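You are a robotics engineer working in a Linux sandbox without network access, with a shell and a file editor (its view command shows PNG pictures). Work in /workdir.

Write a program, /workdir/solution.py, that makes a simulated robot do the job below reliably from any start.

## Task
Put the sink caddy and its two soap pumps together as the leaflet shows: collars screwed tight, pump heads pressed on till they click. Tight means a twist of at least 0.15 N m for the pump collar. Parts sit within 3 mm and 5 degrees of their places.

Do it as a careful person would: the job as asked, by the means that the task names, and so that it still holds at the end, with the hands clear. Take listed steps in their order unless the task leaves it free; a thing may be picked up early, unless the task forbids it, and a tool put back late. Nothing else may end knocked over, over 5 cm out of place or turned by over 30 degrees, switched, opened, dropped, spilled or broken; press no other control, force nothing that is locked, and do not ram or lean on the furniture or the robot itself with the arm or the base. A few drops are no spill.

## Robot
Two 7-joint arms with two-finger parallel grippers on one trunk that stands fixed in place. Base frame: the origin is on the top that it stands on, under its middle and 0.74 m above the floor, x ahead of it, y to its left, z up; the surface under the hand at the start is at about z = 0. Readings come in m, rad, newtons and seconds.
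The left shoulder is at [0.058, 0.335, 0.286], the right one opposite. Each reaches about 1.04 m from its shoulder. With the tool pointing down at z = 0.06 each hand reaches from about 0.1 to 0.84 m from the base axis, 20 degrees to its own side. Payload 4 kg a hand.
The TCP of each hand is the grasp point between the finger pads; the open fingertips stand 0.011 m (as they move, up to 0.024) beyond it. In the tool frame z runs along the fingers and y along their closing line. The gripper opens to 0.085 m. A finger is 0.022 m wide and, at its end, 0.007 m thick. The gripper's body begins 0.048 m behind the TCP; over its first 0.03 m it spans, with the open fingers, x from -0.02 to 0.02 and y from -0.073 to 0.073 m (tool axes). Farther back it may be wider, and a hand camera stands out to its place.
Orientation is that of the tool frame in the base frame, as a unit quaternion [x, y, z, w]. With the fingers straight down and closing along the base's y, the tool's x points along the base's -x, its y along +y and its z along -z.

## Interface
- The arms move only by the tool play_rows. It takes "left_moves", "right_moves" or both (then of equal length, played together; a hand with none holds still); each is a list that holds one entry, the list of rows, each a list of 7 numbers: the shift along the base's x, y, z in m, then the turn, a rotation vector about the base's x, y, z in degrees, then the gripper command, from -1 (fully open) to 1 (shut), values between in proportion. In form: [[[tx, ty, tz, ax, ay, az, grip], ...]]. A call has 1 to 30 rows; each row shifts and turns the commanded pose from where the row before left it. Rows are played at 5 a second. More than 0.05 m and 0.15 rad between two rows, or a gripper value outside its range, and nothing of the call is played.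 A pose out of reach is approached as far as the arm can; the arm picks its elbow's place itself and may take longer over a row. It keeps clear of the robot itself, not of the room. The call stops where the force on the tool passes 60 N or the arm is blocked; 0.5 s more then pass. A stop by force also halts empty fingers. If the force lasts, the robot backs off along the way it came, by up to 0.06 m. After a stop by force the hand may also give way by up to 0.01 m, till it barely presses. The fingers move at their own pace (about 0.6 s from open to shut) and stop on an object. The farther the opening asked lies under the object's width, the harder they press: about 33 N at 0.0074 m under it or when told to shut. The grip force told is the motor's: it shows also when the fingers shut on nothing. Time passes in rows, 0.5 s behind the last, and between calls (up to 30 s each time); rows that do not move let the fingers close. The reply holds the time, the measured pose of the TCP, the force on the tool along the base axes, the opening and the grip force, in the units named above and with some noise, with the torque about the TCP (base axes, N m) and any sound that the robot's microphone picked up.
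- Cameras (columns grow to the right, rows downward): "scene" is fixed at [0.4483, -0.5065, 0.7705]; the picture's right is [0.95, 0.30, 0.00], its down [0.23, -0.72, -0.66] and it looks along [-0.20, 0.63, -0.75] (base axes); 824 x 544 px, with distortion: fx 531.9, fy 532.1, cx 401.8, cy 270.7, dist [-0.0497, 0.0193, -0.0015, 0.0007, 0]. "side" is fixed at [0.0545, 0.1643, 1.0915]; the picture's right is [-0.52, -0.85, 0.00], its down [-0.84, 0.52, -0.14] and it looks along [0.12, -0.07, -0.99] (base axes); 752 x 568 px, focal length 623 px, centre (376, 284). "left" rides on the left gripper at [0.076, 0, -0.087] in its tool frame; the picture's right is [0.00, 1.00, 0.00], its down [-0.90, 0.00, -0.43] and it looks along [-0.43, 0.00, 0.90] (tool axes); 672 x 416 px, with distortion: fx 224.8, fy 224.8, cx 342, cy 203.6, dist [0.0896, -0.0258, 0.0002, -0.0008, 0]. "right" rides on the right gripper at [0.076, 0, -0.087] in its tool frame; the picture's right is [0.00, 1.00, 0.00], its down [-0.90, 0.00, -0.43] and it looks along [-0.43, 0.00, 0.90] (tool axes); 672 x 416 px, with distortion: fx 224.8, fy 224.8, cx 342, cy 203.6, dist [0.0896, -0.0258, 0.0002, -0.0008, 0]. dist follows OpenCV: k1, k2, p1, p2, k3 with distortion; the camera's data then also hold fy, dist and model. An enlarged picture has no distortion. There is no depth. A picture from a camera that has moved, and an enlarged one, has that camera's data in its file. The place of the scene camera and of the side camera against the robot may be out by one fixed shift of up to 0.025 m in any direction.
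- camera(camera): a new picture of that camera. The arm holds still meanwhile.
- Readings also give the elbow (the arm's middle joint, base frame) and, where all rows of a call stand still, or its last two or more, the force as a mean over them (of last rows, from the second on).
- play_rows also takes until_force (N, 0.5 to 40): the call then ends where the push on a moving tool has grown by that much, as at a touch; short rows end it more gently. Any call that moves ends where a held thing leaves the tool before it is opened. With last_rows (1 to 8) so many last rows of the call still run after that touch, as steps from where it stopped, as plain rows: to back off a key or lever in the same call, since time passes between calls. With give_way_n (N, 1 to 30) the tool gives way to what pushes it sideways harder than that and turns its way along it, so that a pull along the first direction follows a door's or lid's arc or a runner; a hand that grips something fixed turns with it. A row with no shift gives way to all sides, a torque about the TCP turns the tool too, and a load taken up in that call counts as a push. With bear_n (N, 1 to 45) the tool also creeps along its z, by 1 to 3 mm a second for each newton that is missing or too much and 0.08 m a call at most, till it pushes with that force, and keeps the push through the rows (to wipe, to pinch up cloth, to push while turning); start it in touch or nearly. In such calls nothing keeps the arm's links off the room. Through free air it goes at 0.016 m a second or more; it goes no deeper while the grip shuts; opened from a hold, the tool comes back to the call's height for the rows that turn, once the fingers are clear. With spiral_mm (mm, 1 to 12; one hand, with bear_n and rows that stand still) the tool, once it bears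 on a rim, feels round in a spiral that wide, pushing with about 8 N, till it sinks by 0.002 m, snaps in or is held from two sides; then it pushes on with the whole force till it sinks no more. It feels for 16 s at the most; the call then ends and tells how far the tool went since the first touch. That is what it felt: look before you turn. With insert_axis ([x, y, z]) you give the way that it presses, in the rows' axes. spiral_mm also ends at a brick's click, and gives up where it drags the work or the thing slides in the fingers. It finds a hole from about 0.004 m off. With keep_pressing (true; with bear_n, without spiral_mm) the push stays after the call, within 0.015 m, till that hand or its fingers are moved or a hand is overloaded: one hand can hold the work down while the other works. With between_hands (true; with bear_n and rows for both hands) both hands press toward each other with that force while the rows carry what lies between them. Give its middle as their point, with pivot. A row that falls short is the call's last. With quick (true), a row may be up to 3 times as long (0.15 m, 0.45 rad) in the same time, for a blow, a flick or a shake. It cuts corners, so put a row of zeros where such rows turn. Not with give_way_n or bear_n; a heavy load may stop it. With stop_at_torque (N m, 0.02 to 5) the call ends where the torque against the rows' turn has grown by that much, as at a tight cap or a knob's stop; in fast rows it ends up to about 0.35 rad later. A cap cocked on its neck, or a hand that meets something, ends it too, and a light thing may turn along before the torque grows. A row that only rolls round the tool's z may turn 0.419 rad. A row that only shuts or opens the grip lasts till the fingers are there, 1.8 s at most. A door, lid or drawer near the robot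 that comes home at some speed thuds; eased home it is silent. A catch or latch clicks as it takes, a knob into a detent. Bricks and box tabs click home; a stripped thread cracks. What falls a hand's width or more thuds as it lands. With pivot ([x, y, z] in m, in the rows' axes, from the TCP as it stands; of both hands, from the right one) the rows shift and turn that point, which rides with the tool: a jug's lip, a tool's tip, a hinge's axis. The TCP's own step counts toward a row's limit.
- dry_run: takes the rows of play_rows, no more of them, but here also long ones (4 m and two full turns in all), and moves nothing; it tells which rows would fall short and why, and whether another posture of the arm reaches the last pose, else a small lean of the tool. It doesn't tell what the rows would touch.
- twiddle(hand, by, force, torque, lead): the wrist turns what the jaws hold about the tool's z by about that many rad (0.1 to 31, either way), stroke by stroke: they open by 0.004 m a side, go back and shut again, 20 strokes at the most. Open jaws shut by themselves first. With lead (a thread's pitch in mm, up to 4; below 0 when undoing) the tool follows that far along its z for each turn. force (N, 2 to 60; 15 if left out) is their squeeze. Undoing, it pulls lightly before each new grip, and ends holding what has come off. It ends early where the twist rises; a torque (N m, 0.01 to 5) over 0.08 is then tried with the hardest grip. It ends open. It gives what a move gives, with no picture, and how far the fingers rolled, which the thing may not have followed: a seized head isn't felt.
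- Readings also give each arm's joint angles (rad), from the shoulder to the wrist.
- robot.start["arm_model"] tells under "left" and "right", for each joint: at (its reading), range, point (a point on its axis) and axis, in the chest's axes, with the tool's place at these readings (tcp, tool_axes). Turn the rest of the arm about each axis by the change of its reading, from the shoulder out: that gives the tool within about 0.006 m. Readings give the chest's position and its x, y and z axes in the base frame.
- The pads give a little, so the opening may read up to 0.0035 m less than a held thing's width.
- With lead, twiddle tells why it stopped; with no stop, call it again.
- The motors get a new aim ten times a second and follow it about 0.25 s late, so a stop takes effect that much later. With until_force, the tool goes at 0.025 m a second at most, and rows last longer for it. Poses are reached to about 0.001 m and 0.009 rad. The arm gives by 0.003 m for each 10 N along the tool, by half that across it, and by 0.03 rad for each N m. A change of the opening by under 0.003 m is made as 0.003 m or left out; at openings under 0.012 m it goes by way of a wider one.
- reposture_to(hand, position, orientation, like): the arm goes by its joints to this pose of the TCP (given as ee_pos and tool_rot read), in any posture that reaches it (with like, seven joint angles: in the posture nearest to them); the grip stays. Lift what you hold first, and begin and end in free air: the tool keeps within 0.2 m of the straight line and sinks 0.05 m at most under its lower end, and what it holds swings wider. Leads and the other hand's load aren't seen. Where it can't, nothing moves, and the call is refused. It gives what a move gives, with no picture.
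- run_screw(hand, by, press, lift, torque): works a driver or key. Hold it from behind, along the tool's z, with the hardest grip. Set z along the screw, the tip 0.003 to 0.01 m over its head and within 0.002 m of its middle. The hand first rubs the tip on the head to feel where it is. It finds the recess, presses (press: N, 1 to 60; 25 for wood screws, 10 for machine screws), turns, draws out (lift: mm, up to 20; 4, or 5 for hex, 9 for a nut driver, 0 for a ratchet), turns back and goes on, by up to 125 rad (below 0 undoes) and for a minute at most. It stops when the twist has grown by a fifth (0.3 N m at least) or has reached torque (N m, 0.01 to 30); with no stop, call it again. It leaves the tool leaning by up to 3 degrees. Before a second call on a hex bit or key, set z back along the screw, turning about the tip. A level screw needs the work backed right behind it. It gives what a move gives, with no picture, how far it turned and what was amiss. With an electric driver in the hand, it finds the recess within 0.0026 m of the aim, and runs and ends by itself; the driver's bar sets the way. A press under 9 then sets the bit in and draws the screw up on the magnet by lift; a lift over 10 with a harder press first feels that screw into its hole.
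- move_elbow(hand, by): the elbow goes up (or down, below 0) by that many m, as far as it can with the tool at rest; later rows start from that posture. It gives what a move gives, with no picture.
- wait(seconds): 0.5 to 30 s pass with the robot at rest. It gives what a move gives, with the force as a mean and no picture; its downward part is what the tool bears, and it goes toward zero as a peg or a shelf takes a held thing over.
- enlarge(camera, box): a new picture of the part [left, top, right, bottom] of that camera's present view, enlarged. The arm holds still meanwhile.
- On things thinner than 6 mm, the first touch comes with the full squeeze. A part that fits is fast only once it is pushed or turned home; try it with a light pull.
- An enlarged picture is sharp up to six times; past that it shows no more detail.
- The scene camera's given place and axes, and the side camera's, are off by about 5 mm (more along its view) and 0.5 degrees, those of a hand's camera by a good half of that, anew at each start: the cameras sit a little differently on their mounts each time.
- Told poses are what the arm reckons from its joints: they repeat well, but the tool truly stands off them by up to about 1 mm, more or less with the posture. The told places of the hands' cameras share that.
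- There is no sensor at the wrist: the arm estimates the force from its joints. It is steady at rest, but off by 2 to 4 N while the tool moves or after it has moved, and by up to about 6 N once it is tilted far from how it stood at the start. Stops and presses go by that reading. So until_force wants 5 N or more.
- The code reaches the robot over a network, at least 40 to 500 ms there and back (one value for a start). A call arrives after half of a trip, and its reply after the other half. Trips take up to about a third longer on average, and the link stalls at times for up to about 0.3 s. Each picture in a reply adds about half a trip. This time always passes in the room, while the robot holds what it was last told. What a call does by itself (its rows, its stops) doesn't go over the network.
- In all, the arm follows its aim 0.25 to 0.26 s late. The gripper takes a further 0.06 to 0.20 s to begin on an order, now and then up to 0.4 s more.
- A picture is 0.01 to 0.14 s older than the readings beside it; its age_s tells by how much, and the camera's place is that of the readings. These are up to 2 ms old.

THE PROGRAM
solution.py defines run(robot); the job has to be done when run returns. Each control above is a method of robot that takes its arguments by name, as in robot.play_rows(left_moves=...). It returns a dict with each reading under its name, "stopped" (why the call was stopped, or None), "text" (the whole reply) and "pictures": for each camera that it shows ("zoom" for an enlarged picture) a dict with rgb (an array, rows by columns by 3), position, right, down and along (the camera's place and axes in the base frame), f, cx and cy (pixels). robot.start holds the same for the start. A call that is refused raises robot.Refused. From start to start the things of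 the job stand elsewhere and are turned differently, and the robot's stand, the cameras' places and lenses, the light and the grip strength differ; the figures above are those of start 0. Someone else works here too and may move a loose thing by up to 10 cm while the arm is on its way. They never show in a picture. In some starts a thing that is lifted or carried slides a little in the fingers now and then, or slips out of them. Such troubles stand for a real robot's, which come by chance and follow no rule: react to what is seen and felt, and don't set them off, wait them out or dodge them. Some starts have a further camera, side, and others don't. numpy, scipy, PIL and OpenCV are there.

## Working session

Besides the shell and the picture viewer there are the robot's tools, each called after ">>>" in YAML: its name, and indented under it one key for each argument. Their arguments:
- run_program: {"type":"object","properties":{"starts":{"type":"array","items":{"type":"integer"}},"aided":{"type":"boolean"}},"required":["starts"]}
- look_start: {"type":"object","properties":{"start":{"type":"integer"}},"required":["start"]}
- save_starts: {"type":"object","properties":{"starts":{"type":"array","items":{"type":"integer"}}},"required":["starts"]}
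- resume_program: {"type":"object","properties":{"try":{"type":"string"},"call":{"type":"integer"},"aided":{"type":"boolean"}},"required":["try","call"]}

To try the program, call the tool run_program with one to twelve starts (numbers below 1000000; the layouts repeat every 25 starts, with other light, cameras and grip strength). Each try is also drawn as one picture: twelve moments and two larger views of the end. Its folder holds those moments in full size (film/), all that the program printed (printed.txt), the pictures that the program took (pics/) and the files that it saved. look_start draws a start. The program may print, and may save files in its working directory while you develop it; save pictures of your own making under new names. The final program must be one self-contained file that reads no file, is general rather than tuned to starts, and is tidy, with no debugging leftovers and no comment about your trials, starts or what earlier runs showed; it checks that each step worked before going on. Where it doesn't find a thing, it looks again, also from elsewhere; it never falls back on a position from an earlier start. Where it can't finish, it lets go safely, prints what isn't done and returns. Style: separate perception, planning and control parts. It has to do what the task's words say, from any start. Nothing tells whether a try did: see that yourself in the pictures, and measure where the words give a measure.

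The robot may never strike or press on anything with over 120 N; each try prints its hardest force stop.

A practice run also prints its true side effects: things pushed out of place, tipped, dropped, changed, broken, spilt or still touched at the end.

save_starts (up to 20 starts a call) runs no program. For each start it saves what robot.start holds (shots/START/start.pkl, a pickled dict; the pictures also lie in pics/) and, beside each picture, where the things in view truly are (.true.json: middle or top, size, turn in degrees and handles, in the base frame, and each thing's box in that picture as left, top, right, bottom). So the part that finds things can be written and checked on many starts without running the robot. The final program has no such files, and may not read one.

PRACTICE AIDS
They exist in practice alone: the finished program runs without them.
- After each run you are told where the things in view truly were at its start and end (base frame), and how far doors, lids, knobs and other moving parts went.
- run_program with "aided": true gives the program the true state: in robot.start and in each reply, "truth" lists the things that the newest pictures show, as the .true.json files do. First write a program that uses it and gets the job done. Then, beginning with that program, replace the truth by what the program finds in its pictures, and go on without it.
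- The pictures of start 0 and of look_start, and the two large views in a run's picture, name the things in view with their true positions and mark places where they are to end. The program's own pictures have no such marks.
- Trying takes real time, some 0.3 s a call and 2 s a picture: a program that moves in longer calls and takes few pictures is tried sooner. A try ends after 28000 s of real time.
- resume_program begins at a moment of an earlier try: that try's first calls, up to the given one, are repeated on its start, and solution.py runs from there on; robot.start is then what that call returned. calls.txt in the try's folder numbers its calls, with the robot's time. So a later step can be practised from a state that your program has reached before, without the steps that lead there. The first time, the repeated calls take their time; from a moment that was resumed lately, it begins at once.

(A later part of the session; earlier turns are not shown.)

```bash
cd /workdir; cat dev/trace.py dev/log.py dev/truth.py dev/rec.py dev/vis.py dev/sim.py dev/ed.py mont.py
```

```text
import json, os, pickle, re, traceback
def png(a): return cv2.imencode(".png", a, [cv2.IMWRITE_PNG_COMPRESSION, 1])[1]
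def pp(P): return (P.p, P.R)
class Tracer:
    def __init__(s, robot):
        s._r = robot; s.start = robot.start; s.Refused = robot.Refused; s.truth = robot.start.get("truth", []); s.t = robot.start["t"]; s.calls = 0; s.n = 0; s.last = robot.start
        os.makedirs("rec", exist_ok=True)
    def __getattr__(s, name):
        f = getattr(s._r, name)
        def g(**k):
            t0 = s.t; before = s.last
            try: r = f(**k)
            except s.Refused as e: log("   REFUSED", name, str(e)[:200]); raise
            s.calls += 1; s.t = r.get("t", s.t)
            if "truth" in r and r.get("pictures"): s.truth = r["truth"]
            if "left_ee_pos" in r: s.last = r
            heard = [l for l in r["text"].split("\n") if "heard" in l]
            if heard: log("   HEARD", heard)
            if name == "reposture_to":
                key = k["hand"] + "_joint angles"; dq = np.abs(np.subtract(r[key], before[key])).max(); extra = s.t - t0 - 1.25 - 2.8 * dq
                if extra > 3 or np.abs(np.subtract(r[key], k["like"])).max() > 0.3: log("   reposture dq %.2f extra %.1f off-like %.2f" % (dq, extra, np.abs(np.subtract(r[key], k["like"])).max()))
            if name == "twiddle": log("   twiddle by %.2f rolled %s stopped %s" % (k["by"], r.get("fingers rolled"), r["stopped"]), np.array(r[k["hand"] + "_ee_pos"]))
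            elif r.get("stopped"):
                side = "left" if "left_moves" in k else "right"
                log("   stopped:", r["stopped"][:90], {a: b for a, b in k.items() if "moves" not in a}, np.array(r.get(side + "_ee_pos")), "F", r.get(side + "_ft_force"))
            return r
        return g
T = None
_log = log
def log(*a): _log("%4d %5.0f" % (T.calls, T.t) if T else "", *a)
def print(*a): log("PRINT", *a); _print(*a)
def true_of(shape, p):
    ts = [t for t in T.truth if NAMES.get(t["name"]) is shape]
    return min(ts, key=lambda t: np.linalg.norm(t["centre"] - p)) if ts else None
def versus(shape, pose):
    t = true_of(shape, pose.apply(shape.middle))
    if not t: return ""
    if t.get("tilt", 0) > 20: return "true tilt %s centre err %s" % (t["tilt"], 1000 * (pose.apply(shape.middle) - t["centre"]))
    P = truth_pose(t); e = 1000 * (pose.apply(shape.middle) - P.apply(shape.middle))
    return "err %.1f %.1f %.1f yaw %.1f tilt %.1f/%s" % (*e, math.degrees(wrap(pose.yaw - P.yaw, 2 * math.pi / shape.repeats)) if shape.repeats else 0, math.degrees(pose.lean), t.get("tilt"))
def wrapped(cls, name):
    def deco(f):
        old = getattr(cls, name); setattr(cls, name, lambda *a, **k: f(old, *a, **k))
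    return deco
def keep(picture):
    if not hasattr(picture, "n"):
        picture.n = T.n; T.n += 1
        pickle.dump(dict(rgb=cv2.imencode(".jpg", picture.rgb, [cv2.IMWRITE_JPEG_QUALITY, 98, cv2.IMWRITE_JPEG_SAMPLING_FACTOR, cv2.IMWRITE_JPEG_SAMPLING_FACTOR_444])[1], hidden=png(picture.hidden.astype(np.uint8)), camera=pp(picture.camera), focal=picture.focal, centre=picture.centre,
                         distortion=picture.distortion, truth=T.truth, call=T.calls), open("rec/p%03d.pkl" % picture.n, "wb"))
    return picture.n
_best_match, MN = best_match, [0]
def best_match(shape, belief, pictures, others=(), *a, **k):
    m = _best_match(shape, belief, pictures, others, *a, **k); MN[0] += 1
    name = lambda sh: "full stand" if isinstance(sh, Group) else sh.name
    pickle.dump(dict(shape=name(shape), belief=(pp(belief.pose), pp(belief.frame), belief.spread), pictures=[keep(p) for p in pictures], others=[(name(o.shape), pp(o.pose)) for o in others], args=a,
                     pose=pp(m.pose), support=m.support, by=traceback.extract_stack()[-2].name), open("rec/m%03d.pkl" % MN[0], "wb"))
    log("   m%03d %s %s sup %s change %s %s" % (MN[0], traceback.extract_stack()[-2].name, shape.name, ["%.2f" % m.supports.get(p, 0) for p in pictures], " ".join("%.1f" % x for x in np.r_[m.change[:3] * 1000, np.degrees(m.change[3:])]), versus(shape, m.pose) if "outline" not in k else ""))
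    return m
@wrapped(Eyes, "scan")
def _(old, self, arm):
    s = old(self, arm); log("scan p%03d" % keep(s.picture), arm.side, arm.pose.p); return s
@wrapped(Handling, "enter")
def _(old, self, dock):
    log("dock", "put" if dock.arm.held else "get", dock.shape.name, dock.arm.side, dock.pose.p, "tilt %.0f cost %.1f" % (math.degrees(math.acos(min(1, -dock.tool.R[2, 2]))) * np.sign(dock.tool.R[2, 0]), dock.cost)); return old(self, dock)
@wrapped(Arm, "follow")
def _(old, self, corners, goal):
    old(self, corners, goal); off = np.abs(self.joints - corners[-1]).max()
    if off > 0.4 or len(corners) > 2: log("   route", self.side, len(corners), "off %.2f" % off)
@wrapped(Handling, "grip")
def _(old, self, part):
    try: old(self, part)
    finally: log("   grip", part.shape.name, "%.4f" % self.dock.arm.opening)
@wrapped(Handling, "lower")
def _(old, self, *a, **k):
    h = old(self, *a, **k); log("   lower", a, k, "left %.1f" % (1000 * h)); return h
@wrapped(Job, "perform")
def _(old, self, step):
    log("STEP", step.name); return old(self, step)
@wrapped(Room, "carve")
def _(old, r, parts):
    old(r, parts); im = np.dstack([r.table * 60, r.bare * 90, np.clip(r.heights * 700 + 60 * (r.heights > 0), 0, 255)]).astype(np.uint8)
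    for p in parts:
        for c in np.rint((p.corners - r.ORIGIN) / r.CELL).astype(int): im[c[0], c[1]] = 255
    cv2.imwrite("room.png", cv2.resize(im[::-1, ::-1], None, fx=2, fy=2, interpolation=cv2.INTER_NEAREST)); log("carved", len(r.views), r.wall)
@wrapped(Site, "cost")
def _(old, self, pose):
    c = old(self, pose); log("   site", pose.p, "%.0f" % math.degrees(pose.yaw), "%.1f" % c); return c
_run = run
def run(robot):
    global T
    T = Tracer(robot)
    try: _run(T)
    except Exception: log(traceback.format_exc()); _print('CRASH, see log')
    log("END")
    if "truth" in robot.start:
        for cam in ("scene", "left", "right"): T.camera(camera=cam); pickle.dump(T.truth, open("rec/end_%s.pkl" % cam, "wb"))

import time as _time
_T0 = _time.time()
np.set_printoptions(precision=4, suppress=True, linewidth=200)
_print = print
def log(*a):
    with open("log.txt", "a") as f:
        _print("%5.0f %4.0f" % (_time.time() - _T0, _time.process_time()), *a, file=f)

NAMES = {"sink caddy": CADDY, "amber soap bottle": AMBER_BOTTLE, "green soap bottle": GREEN_BOTTLE, "pump barrel": BARREL,
         "pump spring": SPRING, "pump plunger": PLUNGER, "pump collar": COLLAR, "pump head": HEAD, "brush cup": CUP, "pot brush": BRUSH}
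def truth_pose(t):
    shape = NAMES[t["name"]]; yaw = math.radians(t["yaw"]); p = np.array([*t["centre"][:2], t["foot_top_z"][0]])
    if shape is HEAD:
        yaw -= math.pi / 2; p = p - heading(yaw) * 0.0135
    return upright(p, yaw)
class TruthRoom:
    def __init__(s, boxes, wall): s.boxes, s.wall = boxes, wall
    def distance(s, p):
        d = [s.wall[1] - p @ heading(s.wall[0])]
        for pose, half in s.boxes:
            q = (p - pose.p) @ pose.R
            d.append(np.maximum(Block([-half[0], -half[1], 0], [half[0], half[1], half[2]]).distance(q), 0))
        return np.minimum.reduce(d)
"""offline access to recordings"""
import pickle, glob, sys, os, json
import numpy as np, cv2
sys.path.insert(0, "/workdir")
def source(*extra):
    files = ["src/00_head.py", "dev/log.py"] + sorted(glob.glob("/workdir/src/[1-7]*.py")) + ["dev/truth.py", *extra]
    g = {}
    for f in files:
        f = f if f.startswith("/") else "/workdir/" + f
        exec(compile(open(f).read(), f, "exec"), g)
    g["log"] = print
    return g
def load(f):
    d = pickle.load(open(f, "rb"))
    for p in d["pictures"].values(): p["rgb"] = cv2.imdecode(p["rgb"], 1)
    return d
def records(run): return sorted(glob.glob(f"/workdir/runs/{run}/rec/*.pkl"))
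from rec import *
from mont import mont
G = source(); globals().update({k: v for k, v in G.items() if not k.startswith("__")})
ROWS = pickle.load(open("/workdir/tmp/index.pkl", "rb"))
def tool(r, side=None):
    side = side or r["cam"]; return Pose(r[side + "_ee_pos"], Rotation.from_quat(r[side + "_tool_rot"]).as_matrix())
def run_of(r): return r["file"].split("/")[3]
def picture(r, mount=None):
    data = load(r["file"])["pictures"][r["key"]]
    side = r["cam"] if r["cam"] in ("left", "right") else r["key"]
    if mount is None or side not in ("left", "right"): return Picture(data)
    t = tool(r, side); return Picture(data, t @ mount @ t.inverse())
def draw(pic, lines, pose, im=None, k=1, col=None):
    if im is None: im = cv2.resize((255 * (pic.rgb[..., ::-1] / 255.) ** 0.8).astype(np.uint8), None, fx=k, fy=k, interpolation=cv2.INTER_CUBIC)
    px, n = lines.in_picture(pose, pic)
    for p, c in zip(px, lines.crisp):
        cv2.circle(im, tuple(np.rint(((p + 0.5) * k - 0.5) * 16).astype(int)), 16, col or ((0, 255, 0) if c else (255, 0, 255)), -1, cv2.LINE_AA, 4)
    return im
def crop(pic, lines, pose, size=460, show=True):
    px, n = lines.in_picture(pose, pic); lo, hi = px.min(0), px.max(0); c = (lo + hi) / 2; k = size / ((hi - lo).max() * 1.15)
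    M = np.array([[k, 0, size / 2 - k * c[0]], [0, k, size / 2 - k * c[1]]])
    im = cv2.warpAffine((255 * (pic.rgb[..., ::-1] / 255.) ** 0.7).astype(np.uint8), M, (size, size), flags=cv2.INTER_CUBIC)
    if show:
        for p, cr in zip(px, lines.crisp): cv2.circle(im, tuple(np.rint((M @ [*p, 1]) * 16).astype(int)), 20, (0, 255, 0) if cr else (255, 0, 255), -1, cv2.LINE_AA, 4)
    return im
MOUNTS = {k: Pose(*v) for k, v in pickle.load(open("/workdir/tmp/mounts.pkl", "rb")).items()} if os.path.exists("/workdir/tmp/mounts.pkl") else {}
def calibrated(r):
    side = r["cam"] if r["cam"] in ("left", "right") else r["key"]
    pic = picture(r, MOUNTS[run_of(r), side]); t = tool(r, side); b = hand_balls(r[side + "_gripper_width"])
    b = b[(b[:, 3] < 0.021) & (b[:, 0] < 0.02)]
    pic.hidden = pic.covered_by([t.apply(c[:3] + c[3] * BALL) for c in b])
    return pic
def cases(name, tags=("near", "hover", "zoom"), held=False):
    """(row, truth) pairs in which the named thing is the subject and lies inside the picture"""
    out = []
    for r in ROWS:
        if r["key"] != "zoom" or not r["tag"].startswith(tags) or r["cam"] not in ("left", "right"): continue
        D = r["data"]; R = np.array([D["right"], D["down"], D["along"]])
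        for t in r["truth"]:
            if t["name"] != name: continue
            q = R @ (np.array(t["centre"]) - D["position"]); uv = q[:2] / q[2] * D["f"] + [D["cx"], D["cy"]]; s = D["f"] / q[2]
            inhand = np.linalg.norm(np.array(t["centre"]) - tool(r).p) < 0.06 and t["foot_top_z"][0] > 0.05
            if q[2] > 0 and (uv > 40).all() and (uv < [632, 376]).all() and inhand == held and t["tilt"] < 8: out.append((r, t, s))
    return out
def standing(pose, shape, slack=0.0015, yaw=1.5, tilt=0.3, dz=0.0007):
    return Belief(pose, Pose(pose.p), [slack, slack, dz], [tilt, tilt, yaw if shape.repeats else 1e-3])
def in_hand(pose, t, shape):
    return Belief(pose, Pose(pose.apply(shape.middle), t.R), [0.0012, 0.0006, 0.0012], [0.5, 1.5, 1.0 if shape.repeats else 0.5])
"""offline run of the job's logic with a kinematic robot and perfect sight"""
from rec import *
import time, traceback
G = source(); globals().update({k: v for k, v in G.items() if not k.startswith("__")})
np.set_printoptions(precision=3, suppress=True, linewidth=200)
VERBOSE = os.environ.get("V")
class Fake:
    class Refused(Exception): pass
    def __init__(s, k):
        s.start = pickle.load(open(f"/workdir/shots/{k}/start.pkl", "rb")); s.t = 0; s.n = dict(rows=0, repost=0)
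        s.kin = {d: Kinematics(s.start, d) for d in ("left", "right")}
        s.q = {d: np.array(s.start[d + "_joint angles"]) for d in s.kin}; s.w = {d: 0.085 for d in s.kin}; s.turned = 0
    def pose(s, d): p, R, _, _ = s.kin[d].forward(s.q[d][None]); return Pose(p[0], R[0])
    def reply(s, stopped=None, **more):
        r = dict(stopped=stopped, text="", **more)
        for d in s.kin:
            P = s.pose(d); r.update({d + "_ee_pos": P.p, d + "_tool_rot": Rotation.from_matrix(P.R).as_quat(), d + "_joint angles": s.q[d].copy(), d + "_gripper_width": s.w[d]})
        return r
    def goto(s, d, P):
        q = s.q[d][None].copy()
        for _ in range(3): s.kin[d]._approach(q, P.p[None], P.R[None], list(range(7)))
        s.q[d] = np.clip(q[0], *s.kin[d].limits.T)
    def play_rows(s, until_force=None, **k):
        d = "left" if "left_moves" in k else "right"; rows = k[d + "_moves"][0]; P = s.pose(d); dock = s.job.hands.dock; s.t += 0.7
        arm = s.job.arms[d == "right"]
        for row in rows:
            assert np.linalg.norm(row[:3]) <= 0.05 and np.linalg.norm(np.radians(row[3:6])) <= 0.419
            P = Pose(P.p + row[:3], Rotation.from_rotvec(row[3:6], degrees=True).as_matrix() @ P.R); s.t += 0.2
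            if until_force and arm.held and P.p[2] < dock.tool.p[2] - 0.0005:
                s.goto(d, dock.tool); r = s.reply("touch"); r["text"] = "heard: snap"; return r
            s.goto(d, P); w = (1 - row[6]) / 2 * 0.085
            s.w[d] = dock.shape.width if row[6] == 1 and dock else (s.w[d] if row[6] == 1 else w)
        return s.reply()
    def reposture_to(s, hand, position, orientation, like):
        s.t += 1.25 + 2.8 * np.abs(s.q[hand] - like).max(); s.n["repost"] += 1
        s.q[hand] = np.array(like); s.goto(hand, Pose(position, Rotation.from_quat(orientation).as_matrix())); return s.reply()
    def twiddle(s, hand, by, **k):
        s.t += 4.5 + 2 * by; s.turned += by; done = s.turned > 18.8
        P = s.pose(hand)
        for a in np.linspace(0, by, 12): s.goto(hand, P.spun(a))
        if done: s.turned = 0
        return s.reply("torque" if done else None, **{"fingers rolled": by})
    def wait(s, seconds): return s.reply()
def simulate(k, change=None):
    robot = Fake(k); job = robot.job = Job(robot); data = pickle.load(open(f"/workdir/tmp/room{k}.pkl", "rb"))
    job.world.room.__dict__.update(data["room"])
    for part, (p, R) in zip(job.world.parts, data["poses"]): part.pose, part.known = Pose(p, R), True
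    job.explore = lambda: None
    site_cost = Site.cost
    def cost(self, pose):
        c = site_cost(self, pose)
        if VERBOSE: print("site", pose.p, "%.0f" % math.degrees(pose.yaw), c)
        return c
    Site.cost = cost
    job.eyes.close = lambda *a, **k: None
    job.inspector.measure = lambda *a, **k: True
    job.inspector.measure_held = lambda *a, **k: None
    job.inspector.seated = lambda *a, **k: 0.0
    if change: change(job)
    notes = []
    enter = job.hands.enter
    def logged(dock):
        tilt = math.degrees(math.acos(min(1, -dock.tool.R[2, 2]))) * np.sign(dock.tool.R[2, 0])
        notes.append("%s%s:%s%.0f(%.1f)" % ("+" if dock.arm.held else "", dock.shape.name[:4], dock.arm.side[0], tilt, dock.cost))
        if VERBOSE: print(notes[-1], dock.tool.p, "t %.0f cpu %.0f" % (robot.t, time.process_time()), flush=True)
        enter(dock)
    job.hands.enter = logged
    route = job.planner.route
    def why(arm, goal):
        r = route(arm, goal)
        if r is None and VERBOSE:
            P = job.planner; q = np.array([arm.joints, arm.kinematics.solve(goal)[0]]); g, h = P.gaps(arm, q, arm.opening, arm.load, other_arm=True); g0, _ = P.gaps(arm, q, arm.opening, arm.load)
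            print("  NO ROUTE", arm.side, arm.pose.p, "->", goal.p, "gaps", g.min(1), g.argmin(1), "without other", g0.min(1), g0.argmin(1), "other", P.other(arm).pose.p, "q", q[0], q[1])
        return r
    job.planner.route = why
    c0 = time.process_time()
    try: job.carry_out()
    except Trouble as e: print("FAILED", e)
    job.stand_clear(); Site.cost = site_cost
    print(k, "done", sum(s.done for s in job.steps), "t %.0f cpu %.0f" % (robot.t, time.process_time() - c0), robot.n, "parked", len(job.hands.parked)); print("   ", " ".join(notes), flush=True)
    return job
if __name__ == "__main__":
    for k in map(int, sys.argv[1:]): simulate(k)
def sub(f, a, b, n=1):
    f = f if f.startswith("/") else "/workdir/" + f
    s = open(f).read(); assert s.count(a) >= 1, (f, a); assert n == 0 or s.count(a) == n, (f, s.count(a), a); open(f, "w").write(s.replace(a, b))
import sys, cv2, numpy as np
def mont(ims, cols, out, scale=1.0, labels=None):
    ims=[cv2.imread(i) if isinstance(i,str) else i for i in ims]
    ims=[cv2.resize(i,None,fx=scale,fy=scale,interpolation=cv2.INTER_AREA if scale<1 else cv2.INTER_CUBIC) for i in ims]
    h=max(i.shape[0] for i in ims); w=max(i.shape[1] for i in ims)
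    rows=(len(ims)+cols-1)//cols
    o=np.zeros((rows*h,cols*w,3),np.uint8)
    for k,i in enumerate(ims):
        i=i.copy()
        if labels: cv2.putText(i,str(labels[k]),(4,16),0,0.5,(0,255,255),1)
        o[k//cols*h:k//cols*h+i.shape[0],k%cols*w:k%cols*w+i.shape[1]]=i
    cv2.imwrite(out,o)
if __name__=='__main__':
    import os
    mont(sys.argv[4:],int(sys.argv[2]),sys.argv[1],float(sys.argv[3]),[os.path.basename(a) for a in sys.argv[4:]])
```

```bash
cd /workdir; ls runs/020_start25 runs/020_start25/pics | head -40; grep -v bear_out runs/020_start25/log.txt | cut -c1-190 | head -190
```

```text
runs/020_start25:
calls.txt
film
film.png
log.txt
pics
printed.txt
rec
room.png
solution.py

runs/020_start25/pics:
000_left.json
000_left.png
000_right.json
000_right.png
000_scene.json
000_scene.png
000_side.json
000_side.png
001_zoom.json
001_zoom.png
002_zoom.json
002_zoom.png
003_left.json
003_left.png
004_zoom.json
004_zoom.png
005_zoom.json
005_zoom.png
007_zoom.json
007_zoom.png
008_zoom.json
008_zoom.png
009_zoom.json
009_zoom.png
010_zoom.json
010_zoom.png
011_zoom.json
011_zoom.png
    5    2    2     0    m001 calibrate brush sup ['0.95', '0.93'] change 0.1 -2.8 -3.2 -0.1 -0.1 0.1 
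    6    2    3     0 scan p002 left [0.4263 0.4816 0.2691]
   49   10   27     0    m024 calibrate brush sup ['0.92', '0.87'] change -0.2 -0.3 -1.2 0.5 0.1 -0.4 
   51   10   28     0 scan p027 right [0.375  0.0309 0.2723]
   80   16   41    43    reposture dq 0.70 extra 39.6 off-like 0.05
   85   16   43    46 scan p040 left [0.1257 0.7048 0.3401]
  110   21   55    59 scan p051 right [ 0.417  -0.2004  0.3392]
  123   22   60    67    reposture dq 0.86 extra 4.5 off-like 0.07
  126   22   61    67 scan p056 left [-0.0353  0.4947  0.34  ]
  142   24   69    78    reposture dq 1.15 extra 6.3 off-like 0.06
  144   24   70    78 scan p064 right [ 0.0268 -0.143   0.3399]
  158   26   76    86 scan p069 left [-0.2313  0.5744  0.3401]
  167   27   80    93    reposture dq 0.96 extra 3.2 off-like 0.05
  173   27   82    96 scan p073 right [ 0.4169 -0.4602  0.34  ]
  181   28   86   104    reposture dq 0.94 extra 3.2 off-like 0.00
  188   28   88   108 scan p077 left [0.5855 0.5214 0.3407]
  203   29   94   121    route right 3 off 0.08
  204   29   95   121 scan p081 right [-0.0857 -0.2076  0.3399]
  214   30  100   126 scan p085 left [0.4893 0.6904 0.3395]
  229   31  106   137 scan p089 left [-0.3003  0.6317  0.3398]
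  233   31  108   140 scan p090 right [-0.2318 -0.0858  0.3401]
  242   32  113   146 scan p094 left [-0.2193  0.816   0.3401]
  262   33  119   162    route right 3 off 0.01
  263   33  120   162 scan p098 right [ 0.5012 -0.4906  0.3402]
  276   34  124   172    reposture dq 1.79 extra 3.3 off-like 0.01
  278   34  125   172 scan p102 right [0.4888 0.0302 0.3397]
  291   34  128   182 scan p104 right [0.1577 0.2217 0.3399]
  291   35  128   182 carved 17 (array([0.9311, 0.3648, 0.    ], dtype=float32), np.float64(0.9018241864442825))
  292   36  128   182    site [ 0.3006  0.0782 -0.0009] 12 2.1
  293   37  128   182    site [ 0.3006  0.0782 -0.0009] -168 2.0
  299   42  128   182 STEP amber bottle
  307   42  129   193 dock get amber bottle right [0.2154 0.2207 0.0006] tilt 0 cost 0.4
  315   43  132   198    m087 measure amber bottle sup ['0.82'] change 0.4 0.3 -0.2 0.2 -0.1 -3.1 err -1.2 -0.4 0.4 yaw 0.1 tilt 0.2/0
  318   43  134   200    m088 measure amber bottle sup ['0.83', '0.82'] change 0.0 0.1 0.0 0.0 0.1 -0.1 err -1.2 -0.3 0.5 yaw 0.0 tilt 0.3/0
  328   43  139   210    grip amber bottle 0.0521
  334   43  141   213 dock put amber bottle right [0.375  0.0936 0.0071] tilt -0 cost 0.1
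  341   43  144   216    m089 measure caddy sup ['0.87'] change 0.4 -1.8 0.1 0.1 -0.0 0.0 err -1.1 -0.5 -0.9 yaw -0.2 tilt 0.1/0
  345   43  146   218    m090 measure caddy sup ['0.87', '0.86'] change 0.0 0.0 -0.2 0.1 0.1 0.0 err -1.1 -0.5 -1.1 yaw -0.2 tilt 0.2/0
  347   44  147   218    m091 measure_held amber bottle sup ['0.71'] change -0.3 -0.1 0.1 0.0 -0.1 -0.0 err -1.2 -0.2 1.3 yaw -0.0 tilt 0.5/1
  347   44  147   218    m092 measure_held amber bottle sup ['0.71'] change -0.4 -0.1 0.2 0.0 -0.1 -0.0 err -1.3 -0.2 1.2 yaw -0.1 tilt 0.5/1
  358   44  151   227    stopped: stopped in row 13 (right hand): the force on the tool changed by as much as was asked; the {'until_force': 6.0} [0.3745 0.094  0.0893] F [-0.4, 0.4, 2.3]
  358   44  151   227    lower (0.034, -0.006) {'step': 0.003} left 1.3
  364   44  154   232 STEP green bottle
  366   44  155   234 dock get green bottle left [ 0.311  -0.2318 -0.0003] tilt -0 cost 0.5
  383   44  160   250    route left 3 off 0.30
  385   45  161   250    m093 measure green bottle sup ['0.80'] change 0.7 -1.5 0.5 -0.2 0.0 -0.4 err 1.1 -2.0 0.2 yaw -0.2 tilt 0.3/0
  388   45  163   252    m094 measure green bottle sup ['0.80', '0.83'] change -0.1 -0.1 0.2 -0.1 0.1 0.1 err 1.1 -2.1 0.3 yaw -0.1 tilt 0.4/0
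  397   45  168   262    grip green bottle 0.0521
  402   45  170   265 dock put green bottle left [0.2244 0.0619 0.0066] tilt 0 cost 0.7
  413   45  173   270    m095 measure caddy sup ['0.93'] change 0.1 3.0 0.4 -0.0 -0.0 -0.0 err -0.2 -3.4 -0.6 yaw -0.2 tilt 0.2/0
  417   45  175   273    m096 measure caddy sup ['0.92', '0.92'] change -0.2 -0.1 0.4 -0.0 -0.0 0.0 err -0.1 -3.2 -0.2 yaw -0.2 tilt 0.2/0
  420   45  176   273    m097 measure_held green bottle sup ['0.31'] change 0.3 0.1 -0.1 -0.0 0.4 -0.1 err -2.0 0.3 0.2 yaw 0.2 tilt 0.1/1
  420   46  176   273    m098 measure_held green bottle sup ['0.34'] change 0.2 0.1 1.9 -0.0 0.1 -0.0 err -2.2 0.3 -1.8 yaw 0.1 tilt 0.4/1
  428   46  180   280    stopped: stopped in row 4 (left hand): the force on the tool changed by as much as was asked; the c {'until_force': 6.0} [0.2248 0.0601 0.1157] F [0.1, 0.1, 0.3]
  428   46  180   280    lower (0.034, -0.006) {'step': 0.003} left 27.3
  444   46  181   289    stopped: stopped in row 2 (left hand): it sank and bears again, or is held from two sides; the comm {'bear_n': 8, 'spiral_mm': 3, 'insert_axis': [0, 0, -1]} [0.2239 
  447   46  182   291    stopped: stopped in row 3 (left hand): the force on the tool changed by as much as was asked; the c {'until_force': 6.0} [0.2236 0.0636 0.0891] F [-0.5, 0.1, 0.6]
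  447   46  182   291    lower (None, -0.006) {'step': 0.003} left 0.7
  452   46  185   295 STEP barrel for the amber bottle
  457   48  186   299 dock get barrel left [ 0.1842 -0.1679  0.0178] tilt 0 cost 0.1
  461   48  188   302    m099 measure barrel sup ['0.77'] change 2.6 0.0 -0.1 -0.4 -0.3 0.0 err -1.9 -2.3 -0.3 yaw 0.0 tilt 0.5/0
  464   48  190   304    m100 measure barrel sup ['0.74', '0.79'] change -0.2 0.4 0.1 0.3 0.2 -0.0 err -2.1 -1.9 -0.2 yaw 0.0 tilt 0.8/0
  472   48  195   312    grip barrel 0.0176
  477   48  197   315 dock put barrel left [0.3749 0.0913 0.0193] tilt 0 cost 0.4
  487   48  201   320    m101 measure amber bottle sup ['0.91'] change -1.5 0.1 0.1 -0.0 0.0 -0.1 err -1.6 -3.0 1.4 yaw -0.3 tilt 0.1/0
  492   49  203   323    m102 measure amber bottle sup ['0.90', '0.66'] change -0.1 0.1 -0.3 0.0 0.1 -0.1 err -1.8 -3.0 1.1 yaw -0.4 tilt 0.2/0
  495   49  204   323    m103 measure_held barrel sup ['0.32'] change -0.2 0.1 -0.3 0.1 -0.2 -0.0 err -0.5 -0.9 0.3 yaw 0.0 tilt 0.4/3
  495   49  204   323    m104 measure_held barrel sup ['0.34'] change -0.0 0.0 -0.6 0.1 -0.4 0.0 err -0.6 -0.9 0.5 yaw 0.0 tilt 0.6/3
  513   49  209   337    stopped: stopped in row 6 (left hand): the force on the tool changed by as much as was asked; the c {'until_force': 6.0} [0.3743 0.0909 0.1417] F [-0.3, -0.2, 0.9]
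  513   49  209   337    lower (0.1, -0.006) {'step': 0.003} left -0.7
  519   49  212   342 STEP barrel for the green bottle
  522   50  213   345 dock get barrel left [ 0.2239 -0.1881  0.0178] tilt 0 cost 0.0
  526   50  215   348    m105 measure barrel sup ['0.82'] change 3.1 -0.3 -0.1 -0.4 -0.3 0.0 err -0.8 -2.8 -0.3 yaw 0.0 tilt 0.5/0
  528   50  217   350    m106 measure barrel sup ['0.79', '0.78'] change -0.2 0.4 -0.1 0.3 0.1 -0.0 err -0.9 -2.5 -0.4 yaw 0.0 tilt 0.7/0
  535   50  222   357    grip barrel 0.0179
  540   50  224   361 dock put barrel left [0.2248 0.0624 0.0182] tilt 0 cost 1.0
  548   50  228   366    m107 measure green bottle sup ['0.91'] change -0.8 3.1 0.3 0.2 -0.1 -0.1 err -1.9 -2.7 0.5 yaw -0.3 tilt 0.2/0
  552   51  230   368    m108 measure green bottle sup ['0.91', '0.50'] change 0.0 -0.0 0.2 0.0 0.1 -0.1 err -1.9 -2.7 0.7 yaw -0.4 tilt 0.3/0
  554   51  231   368    m109 measure_held barrel sup ['0.27'] change -0.1 0.1 -0.3 -0.1 0.0 -0.0 err -0.4 -1.7 0.1 yaw 0.0 tilt 0.5/2
  554   51  231   368    m110 measure_held barrel sup ['0.31'] change 0.0 0.1 -1.7 -0.1 -0.7 -0.0 err -0.8 -1.5 1.5 yaw 0.0 tilt 1.1/2
  571   51  234   380    stopped: stopped in row 6 (left hand): the force on the tool changed by as much as was asked; the c {'until_force': 6.0} [0.2248 0.0589 0.1407] F [0.1, 0.1, 0.5]
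  571   51  234   380    lower (0.1, -0.006) {'step': 0.003} left -0.8
  577   51  237   385 STEP spring for the amber bottle
  580   52  238   388 dock get spring left [ 0.4146 -0.2388  0.0001] tilt -0 cost 0.2
  584   52  240   391    m111 measure spring sup ['0.73'] change 2.1 -1.4 0.3 -0.1 -0.0 0.0 err -1.8 -2.9 0.3 yaw 0.0 tilt 0.1/0
  587   53  242   393    m112 measure spring sup ['0.54', '0.81'] change 0.6 0.4 0.5 -0.0 0.0 0.0 err -1.1 -2.8 0.9 yaw 0.0 tilt 0.1/0
  593   53  247   401    grip spring 0.0115
  598   53  249   404 dock put spring left [0.3742 0.0919 0.1147] tilt 0 cost 0.6
  606   53  253   410    m113 measure barrel sup ['0.92'] change -1.1 1.0 -0.3 0.6 -0.1 0.0 err -1.5 -2.3 0.1 yaw 0.0 tilt 0.6/0
  609   53  255   412    m114 measure barrel sup ['0.92', '0.78'] change -0.4 0.2 -0.6 0.1 0.3 0.0 err -2.0 -2.2 -0.6 yaw 0.0 tilt 0.9/0
  617   53  259   419    stopped: stopped in row 10 (left hand): the force on the tool changed by as much as was asked; the  {'until_force': 5} [0.3752 0.0906 0.1631] F [-0.1, 0.1, 0.2]
  624   53  263   423    m115 measure barrel sup ['0.90'] change -0.2 -0.3 0.2 -0.0 -0.2 -0.0 err -2.2 -2.4 -0.4 yaw 0.0 tilt 0.7/0
  627   53  265   425    m116 measure barrel sup ['0.91', '0.59'] change -0.0 0.1 -0.2 0.0 -0.0 -0.0 err -2.2 -2.4 -0.6 yaw 0.0 tilt 0.7/0
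  636   53  269   432    stopped: stopped in row 9 (left hand): the force on the tool changed by as much as was asked; the c {'until_force': 5} [0.3748 0.0895 0.1632] F [0.3, -0.3, 0.6]
  644   54  273   436    m117 measure barrel sup ['0.92'] change 0.3 0.0 0.3 -0.1 -0.0 -0.0 err -1.8 -2.4 -0.3 yaw 0.0 tilt 0.7/0
  647   54  275   438    m118 measure barrel sup ['0.90', '0.75'] change -0.4 0.2 -0.8 0.2 0.3 0.0 err -2.2 -2.1 -1.2 yaw 0.0 tilt 0.9/0
  656   54  279   445    stopped: stopped in row 9 (left hand): the force on the tool changed by as much as was asked; the c {'until_force': 5} [0.3759 0.0902 0.163 ] F [0.1, -1.3, 1.0]
  664   54  283   449    m119 measure barrel sup ['0.90'] change 0.2 0.0 0.5 -0.1 -0.2 0.0 err -2.0 -2.1 -0.6 yaw 0.0 tilt 0.8/0
  667   54  285   451    m120 measure barrel sup ['0.89', '0.77'] change -0.0 -0.1 -0.1 -0.1 0.0 0.0 err -2.1 -2.2 -0.8 yaw 0.0 tilt 0.8/0
  674   54  288   457    stopped: stopped in row 10 (left hand): the force on the tool changed by as much as was asked; the  {'until_force': 5} [0.3724 0.0915 0.1631] F [1.4, -0.5, 2.1]
  681   55  292   461    m121 measure barrel sup ['0.91'] change 0.4 -0.1 0.3 0.1 -0.1 0.0 err -1.7 -2.3 -0.4 yaw 0.0 tilt 0.7/0
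  685   55  294   463    m122 measure barrel sup ['0.91', '0.79'] change -0.3 0.1 -0.7 0.1 0.2 -0.0 err -2.0 -2.2 -1.1 yaw 0.0 tilt 0.9/0
  693   55  298   470    stopped: stopped in row 9 (left hand): the force on the tool changed by as much as was asked; the c {'until_force': 5} [0.377  0.0894 0.1632] F [0.1, -0.6, 1.0]
  702   55  302   474    m123 measure barrel sup ['0.89'] change 0.1 0.1 0.6 0.0 0.1 -0.0 err -1.9 -2.1 -0.5 yaw 0.0 tilt 1.0/0
  706   55  304   476    m124 measure barrel sup ['0.90', '0.75'] change -0.0 -0.0 0.2 0.0 0.1 -0.0 err -2.0 -2.1 -0.3 yaw 0.0 tilt 1.1/0
  714   55  308   484    stopped: stopped in row 9 (left hand): the force on the tool changed by as much as was asked; the c {'until_force': 5} [0.3716 0.0914 0.1632] F [0.4, -0.5, 1.2]
  718   55  310   486 dock put spring left [ 0.38 -0.08  0.  ] tilt 0 cost 0.0
  729   55  313   494    stopped: stopped in row 10 (left hand): the force on the tool changed by as much as was asked; the  {'until_force': 6.0} [ 0.3808 -0.0801  0.0381] F [0.4, -0.4, 0.4]
  733   55  316   498 PRINT Setback: the spring for the amber bottle does not go in.
  733   55  316   498 STEP spring for the amber bottle
  738   57  317   501 dock get spring right [ 0.38 -0.08  0.  ] tilt 0 cost 0.4
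  745   57  319   510    route left 3 off 0.29
  750   57  321   514    m125 measure spring sup ['0.66'] change 0.2 -0.9 0.2 0.0 0.1 0.0 err -0.9 0.0 0.2 yaw 0.0 tilt 0.1/0
  753   58  323   516    m126 measure spring sup ['0.64', '0.73'] change -0.1 0.1 0.0 -0.1 -0.0 0.0 err -0.8 0.2 0.2 yaw 0.0 tilt 0.1/0
  761   58  328   524    grip spring 0.0115
  765   58  330   527 dock put spring right [0.374  0.0907 0.1139] tilt 0 cost 0.5
  773   58  334   532    m127 measure barrel sup ['0.92'] change 0.4 2.1 -0.0 -0.1 -0.6 0.0 err -1.2 -0.1 -0.4 yaw 0.0 tilt 0.5/0
  776   58  336   534    m128 measure barrel sup ['0.91', '0.54'] change 0.0 0.0 -0.1 0.0 -0.0 -0.0 err -1.2 -0.1 -0.5 yaw 0.0 tilt 0.5/0
  790   58  343   546 STEP spring for the green bottle
  792   59  344   548 dock get spring right [0.1394 0.228  0.0001] tilt -15 cost 0.6
  796   59  346   551    m129 measure spring sup ['0.61'] change 0.0 1.5 0.5 -0.0 -0.0 0.0 err -1.7 0.1 0.6 yaw 0.0 tilt 0.0/0
  799   59  348   553    m130 measure spring sup ['0.61', '0.68'] change 0.2 -0.1 -0.5 -0.0 0.0 0.0 err -1.8 0.3 0.1 yaw 0.0 tilt 0.1/0
  806   59  353   561    grip spring 0.0115
  811   59  355   564 dock put spring right [0.2249 0.0592 0.1143] tilt -15 cost 0.8
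  819   59  359   568    m131 measure barrel sup ['0.81'] change 1.9 -1.9 -0.5 0.6 -0.9 0.0 err -1.6 -0.2 -0.6 yaw 0.0 tilt 1.1/0
  822   59  361   571    m132 measure barrel sup ['0.83', '0.70'] change -0.1 -0.0 0.5 -0.0 0.3 0.0 err -1.7 -0.2 -0.1 yaw 0.0 tilt 1.3/0
  832   59  368   583 STEP plunger for the amber bottle
  838   63  369   588 dock get plunger left [ 0.1071 -0.1286  0.0138] tilt 0 cost 0.9
  849   63  373   602    m133 measure plunger sup ['0.93'] change -0.2 1.4 -0.1 0.2 0.0 -0.0 err 0.5 -0.0 -0.2 yaw 0.0 tilt 0.2/0
  851   63  375   604    m134 measure plunger sup ['0.82', '0.91'] change 0.1 0.2 -0.0 0.0 0.1 -0.0 err 0.4 -0.2 -0.3 yaw 0.0 tilt 0.2/0
  858   63  380   612    grip plunger 0.0081
  864   63  382   615 dock put plunger left [0.3743 0.0929 0.1078] tilt -0 cost 1.6
  875   63  386   621    m135 measure barrel sup ['0.90'] change 1.2 0.2 0.2 0.2 -0.9 0.0 err -0.0 0.0 -0.3 yaw 0.0 tilt 0.4/0
  880   64  388   623    m136 measure barrel sup ['0.87', '0.75'] change -0.5 0.2 -0.3 0.2 0.5 0.0 err 0.5 -0.0 -0.6 yaw 0.0 tilt 0.9/0
  882   64  389   623    m137 measure_held plunger sup ['0.84'] change 0.4 -0.2 0.6 0.1 -0.1 0.0 err 0.1 -0.1 -0.7 yaw 0.0 tilt 0.6/0
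  882   64  389   623    m138 measure_held plunger sup ['0.85'] change 0.1 -0.2 0.9 0.1 -0.3 0.0 err 0.4 -0.1 -1.0 yaw 0.0 tilt 0.7/0
  895   64  393   631    stopped: stopped in row 10 (left hand): the force on the tool changed by as much as was asked; the  {'until_force': 6.0} [0.3746 0.0926 0.1707] F [-0.1, -1.2, 1.1]
  895   64  393   631    lower (0.023, -0.006) {'step': 0.003} left -0.8
  902   64  396   635 STEP plunger for the green bottle
  907   65  397   638 dock get plunger left [ 0.1428 -0.1468  0.0138] tilt 0 cost 0.9
  914   65  399   641    m139 measure plunger sup ['0.90'] change -0.3 1.3 -0.0 0.2 0.0 -0.0 err 1.1 -0.1 -0.2 yaw 0.0 tilt 0.2/0
  919   66  401   643    m140 measure plunger sup ['0.29', '0.90'] change 0.1 0.5 0.3 0.1 0.1 0.0 err 1.0 -0.5 0.1 yaw 0.0 tilt 0.2/0
  928   66  406   651    grip plunger 0.0081
  930   66  407   652 PRINT Setback: the plunger slipped out of the left hand.
  944   66  412   660 scan p154 left [ 0.1445 -0.1478  0.1982]
  951   66  414   664 scan p155 left [ 0.1412 -0.1335  0.3405]
  964   67  418   671 scan p158 left [ 0.1415 -0.1328  0.34  ]
  982   68  422   680 scan p161 left [ 0.1415 -0.1326  0.34  ]
  991   69  425   685 scan p163 left [0.3513 0.0857 0.3399]
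 1001   70  428   691 scan p164 right [ 0.2055 -0.4517  0.3395]
 1015   70  431   702 scan p166 left [0.2386 0.265  0.3398]
 1031   72  436   710    reposture dq 0.97 extra 4.2 off-like 0.05
 1037   72  438   714 scan p171 right [-0.0857 -0.452   0.3395]
 1050   73  443   719 scan p175 left [0.2056 0.2079 0.34  ]
 1054   74  444   719 STEP plunger for the green bottle
 1054   74  444   719 PRINT Setback: no hand can get at the plunger for the green bottle.
 1054   74  444   719 STEP plunger for the green bottle
 1054   74  444   719 PRINT Setback: no hand can get at the plunger for the green bottle.
 1054   74  444   719 STEP plunger for the green bottle
 1054   74  444   719 PRINT Setback: no hand can get at the plunger for the green bottle.
 1054   74  444   719 STEP plunger for the green bottle
 1054   74  444   719 PRINT Setback: no hand can get at the plunger for the green bottle.
 1054   74  444   719 STEP plunger for the green bottle
 1054   74  444   719 PRINT Setback: no hand can get at the plunger for the green bottle.
 1054   74  444   719 STEP plunger for the green bottle
 1054   74  444   719 PRINT Setback: no hand can get at the plunger for the green bottle.
 1054   74  444   719 STEP plunger for the green bottle
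 1055   74  444   719 PRINT Setback: no hand can get at the plunger for the green bottle.
 1055   74  444   719 STEP plunger for the green bottle
 1055   74  444   719 PRINT Setback: no hand can get at the plunger for the green bottle.
 1055   74  444   719 STEP plunger for the green bottle
 1055   74  444   719 PRINT Setback: no hand can get at the plunger for the green bottle.
 1055   74  444   719 PRINT Cannot go on: too many setbacks.
 1071   74  448   737 PRINT Not done: plunger for the green bottle, collar for the amber bottle, collar for the green bottle, head for the amber bottle, head for the green bottle, cup, brush
 1071   74  448   737 END
```

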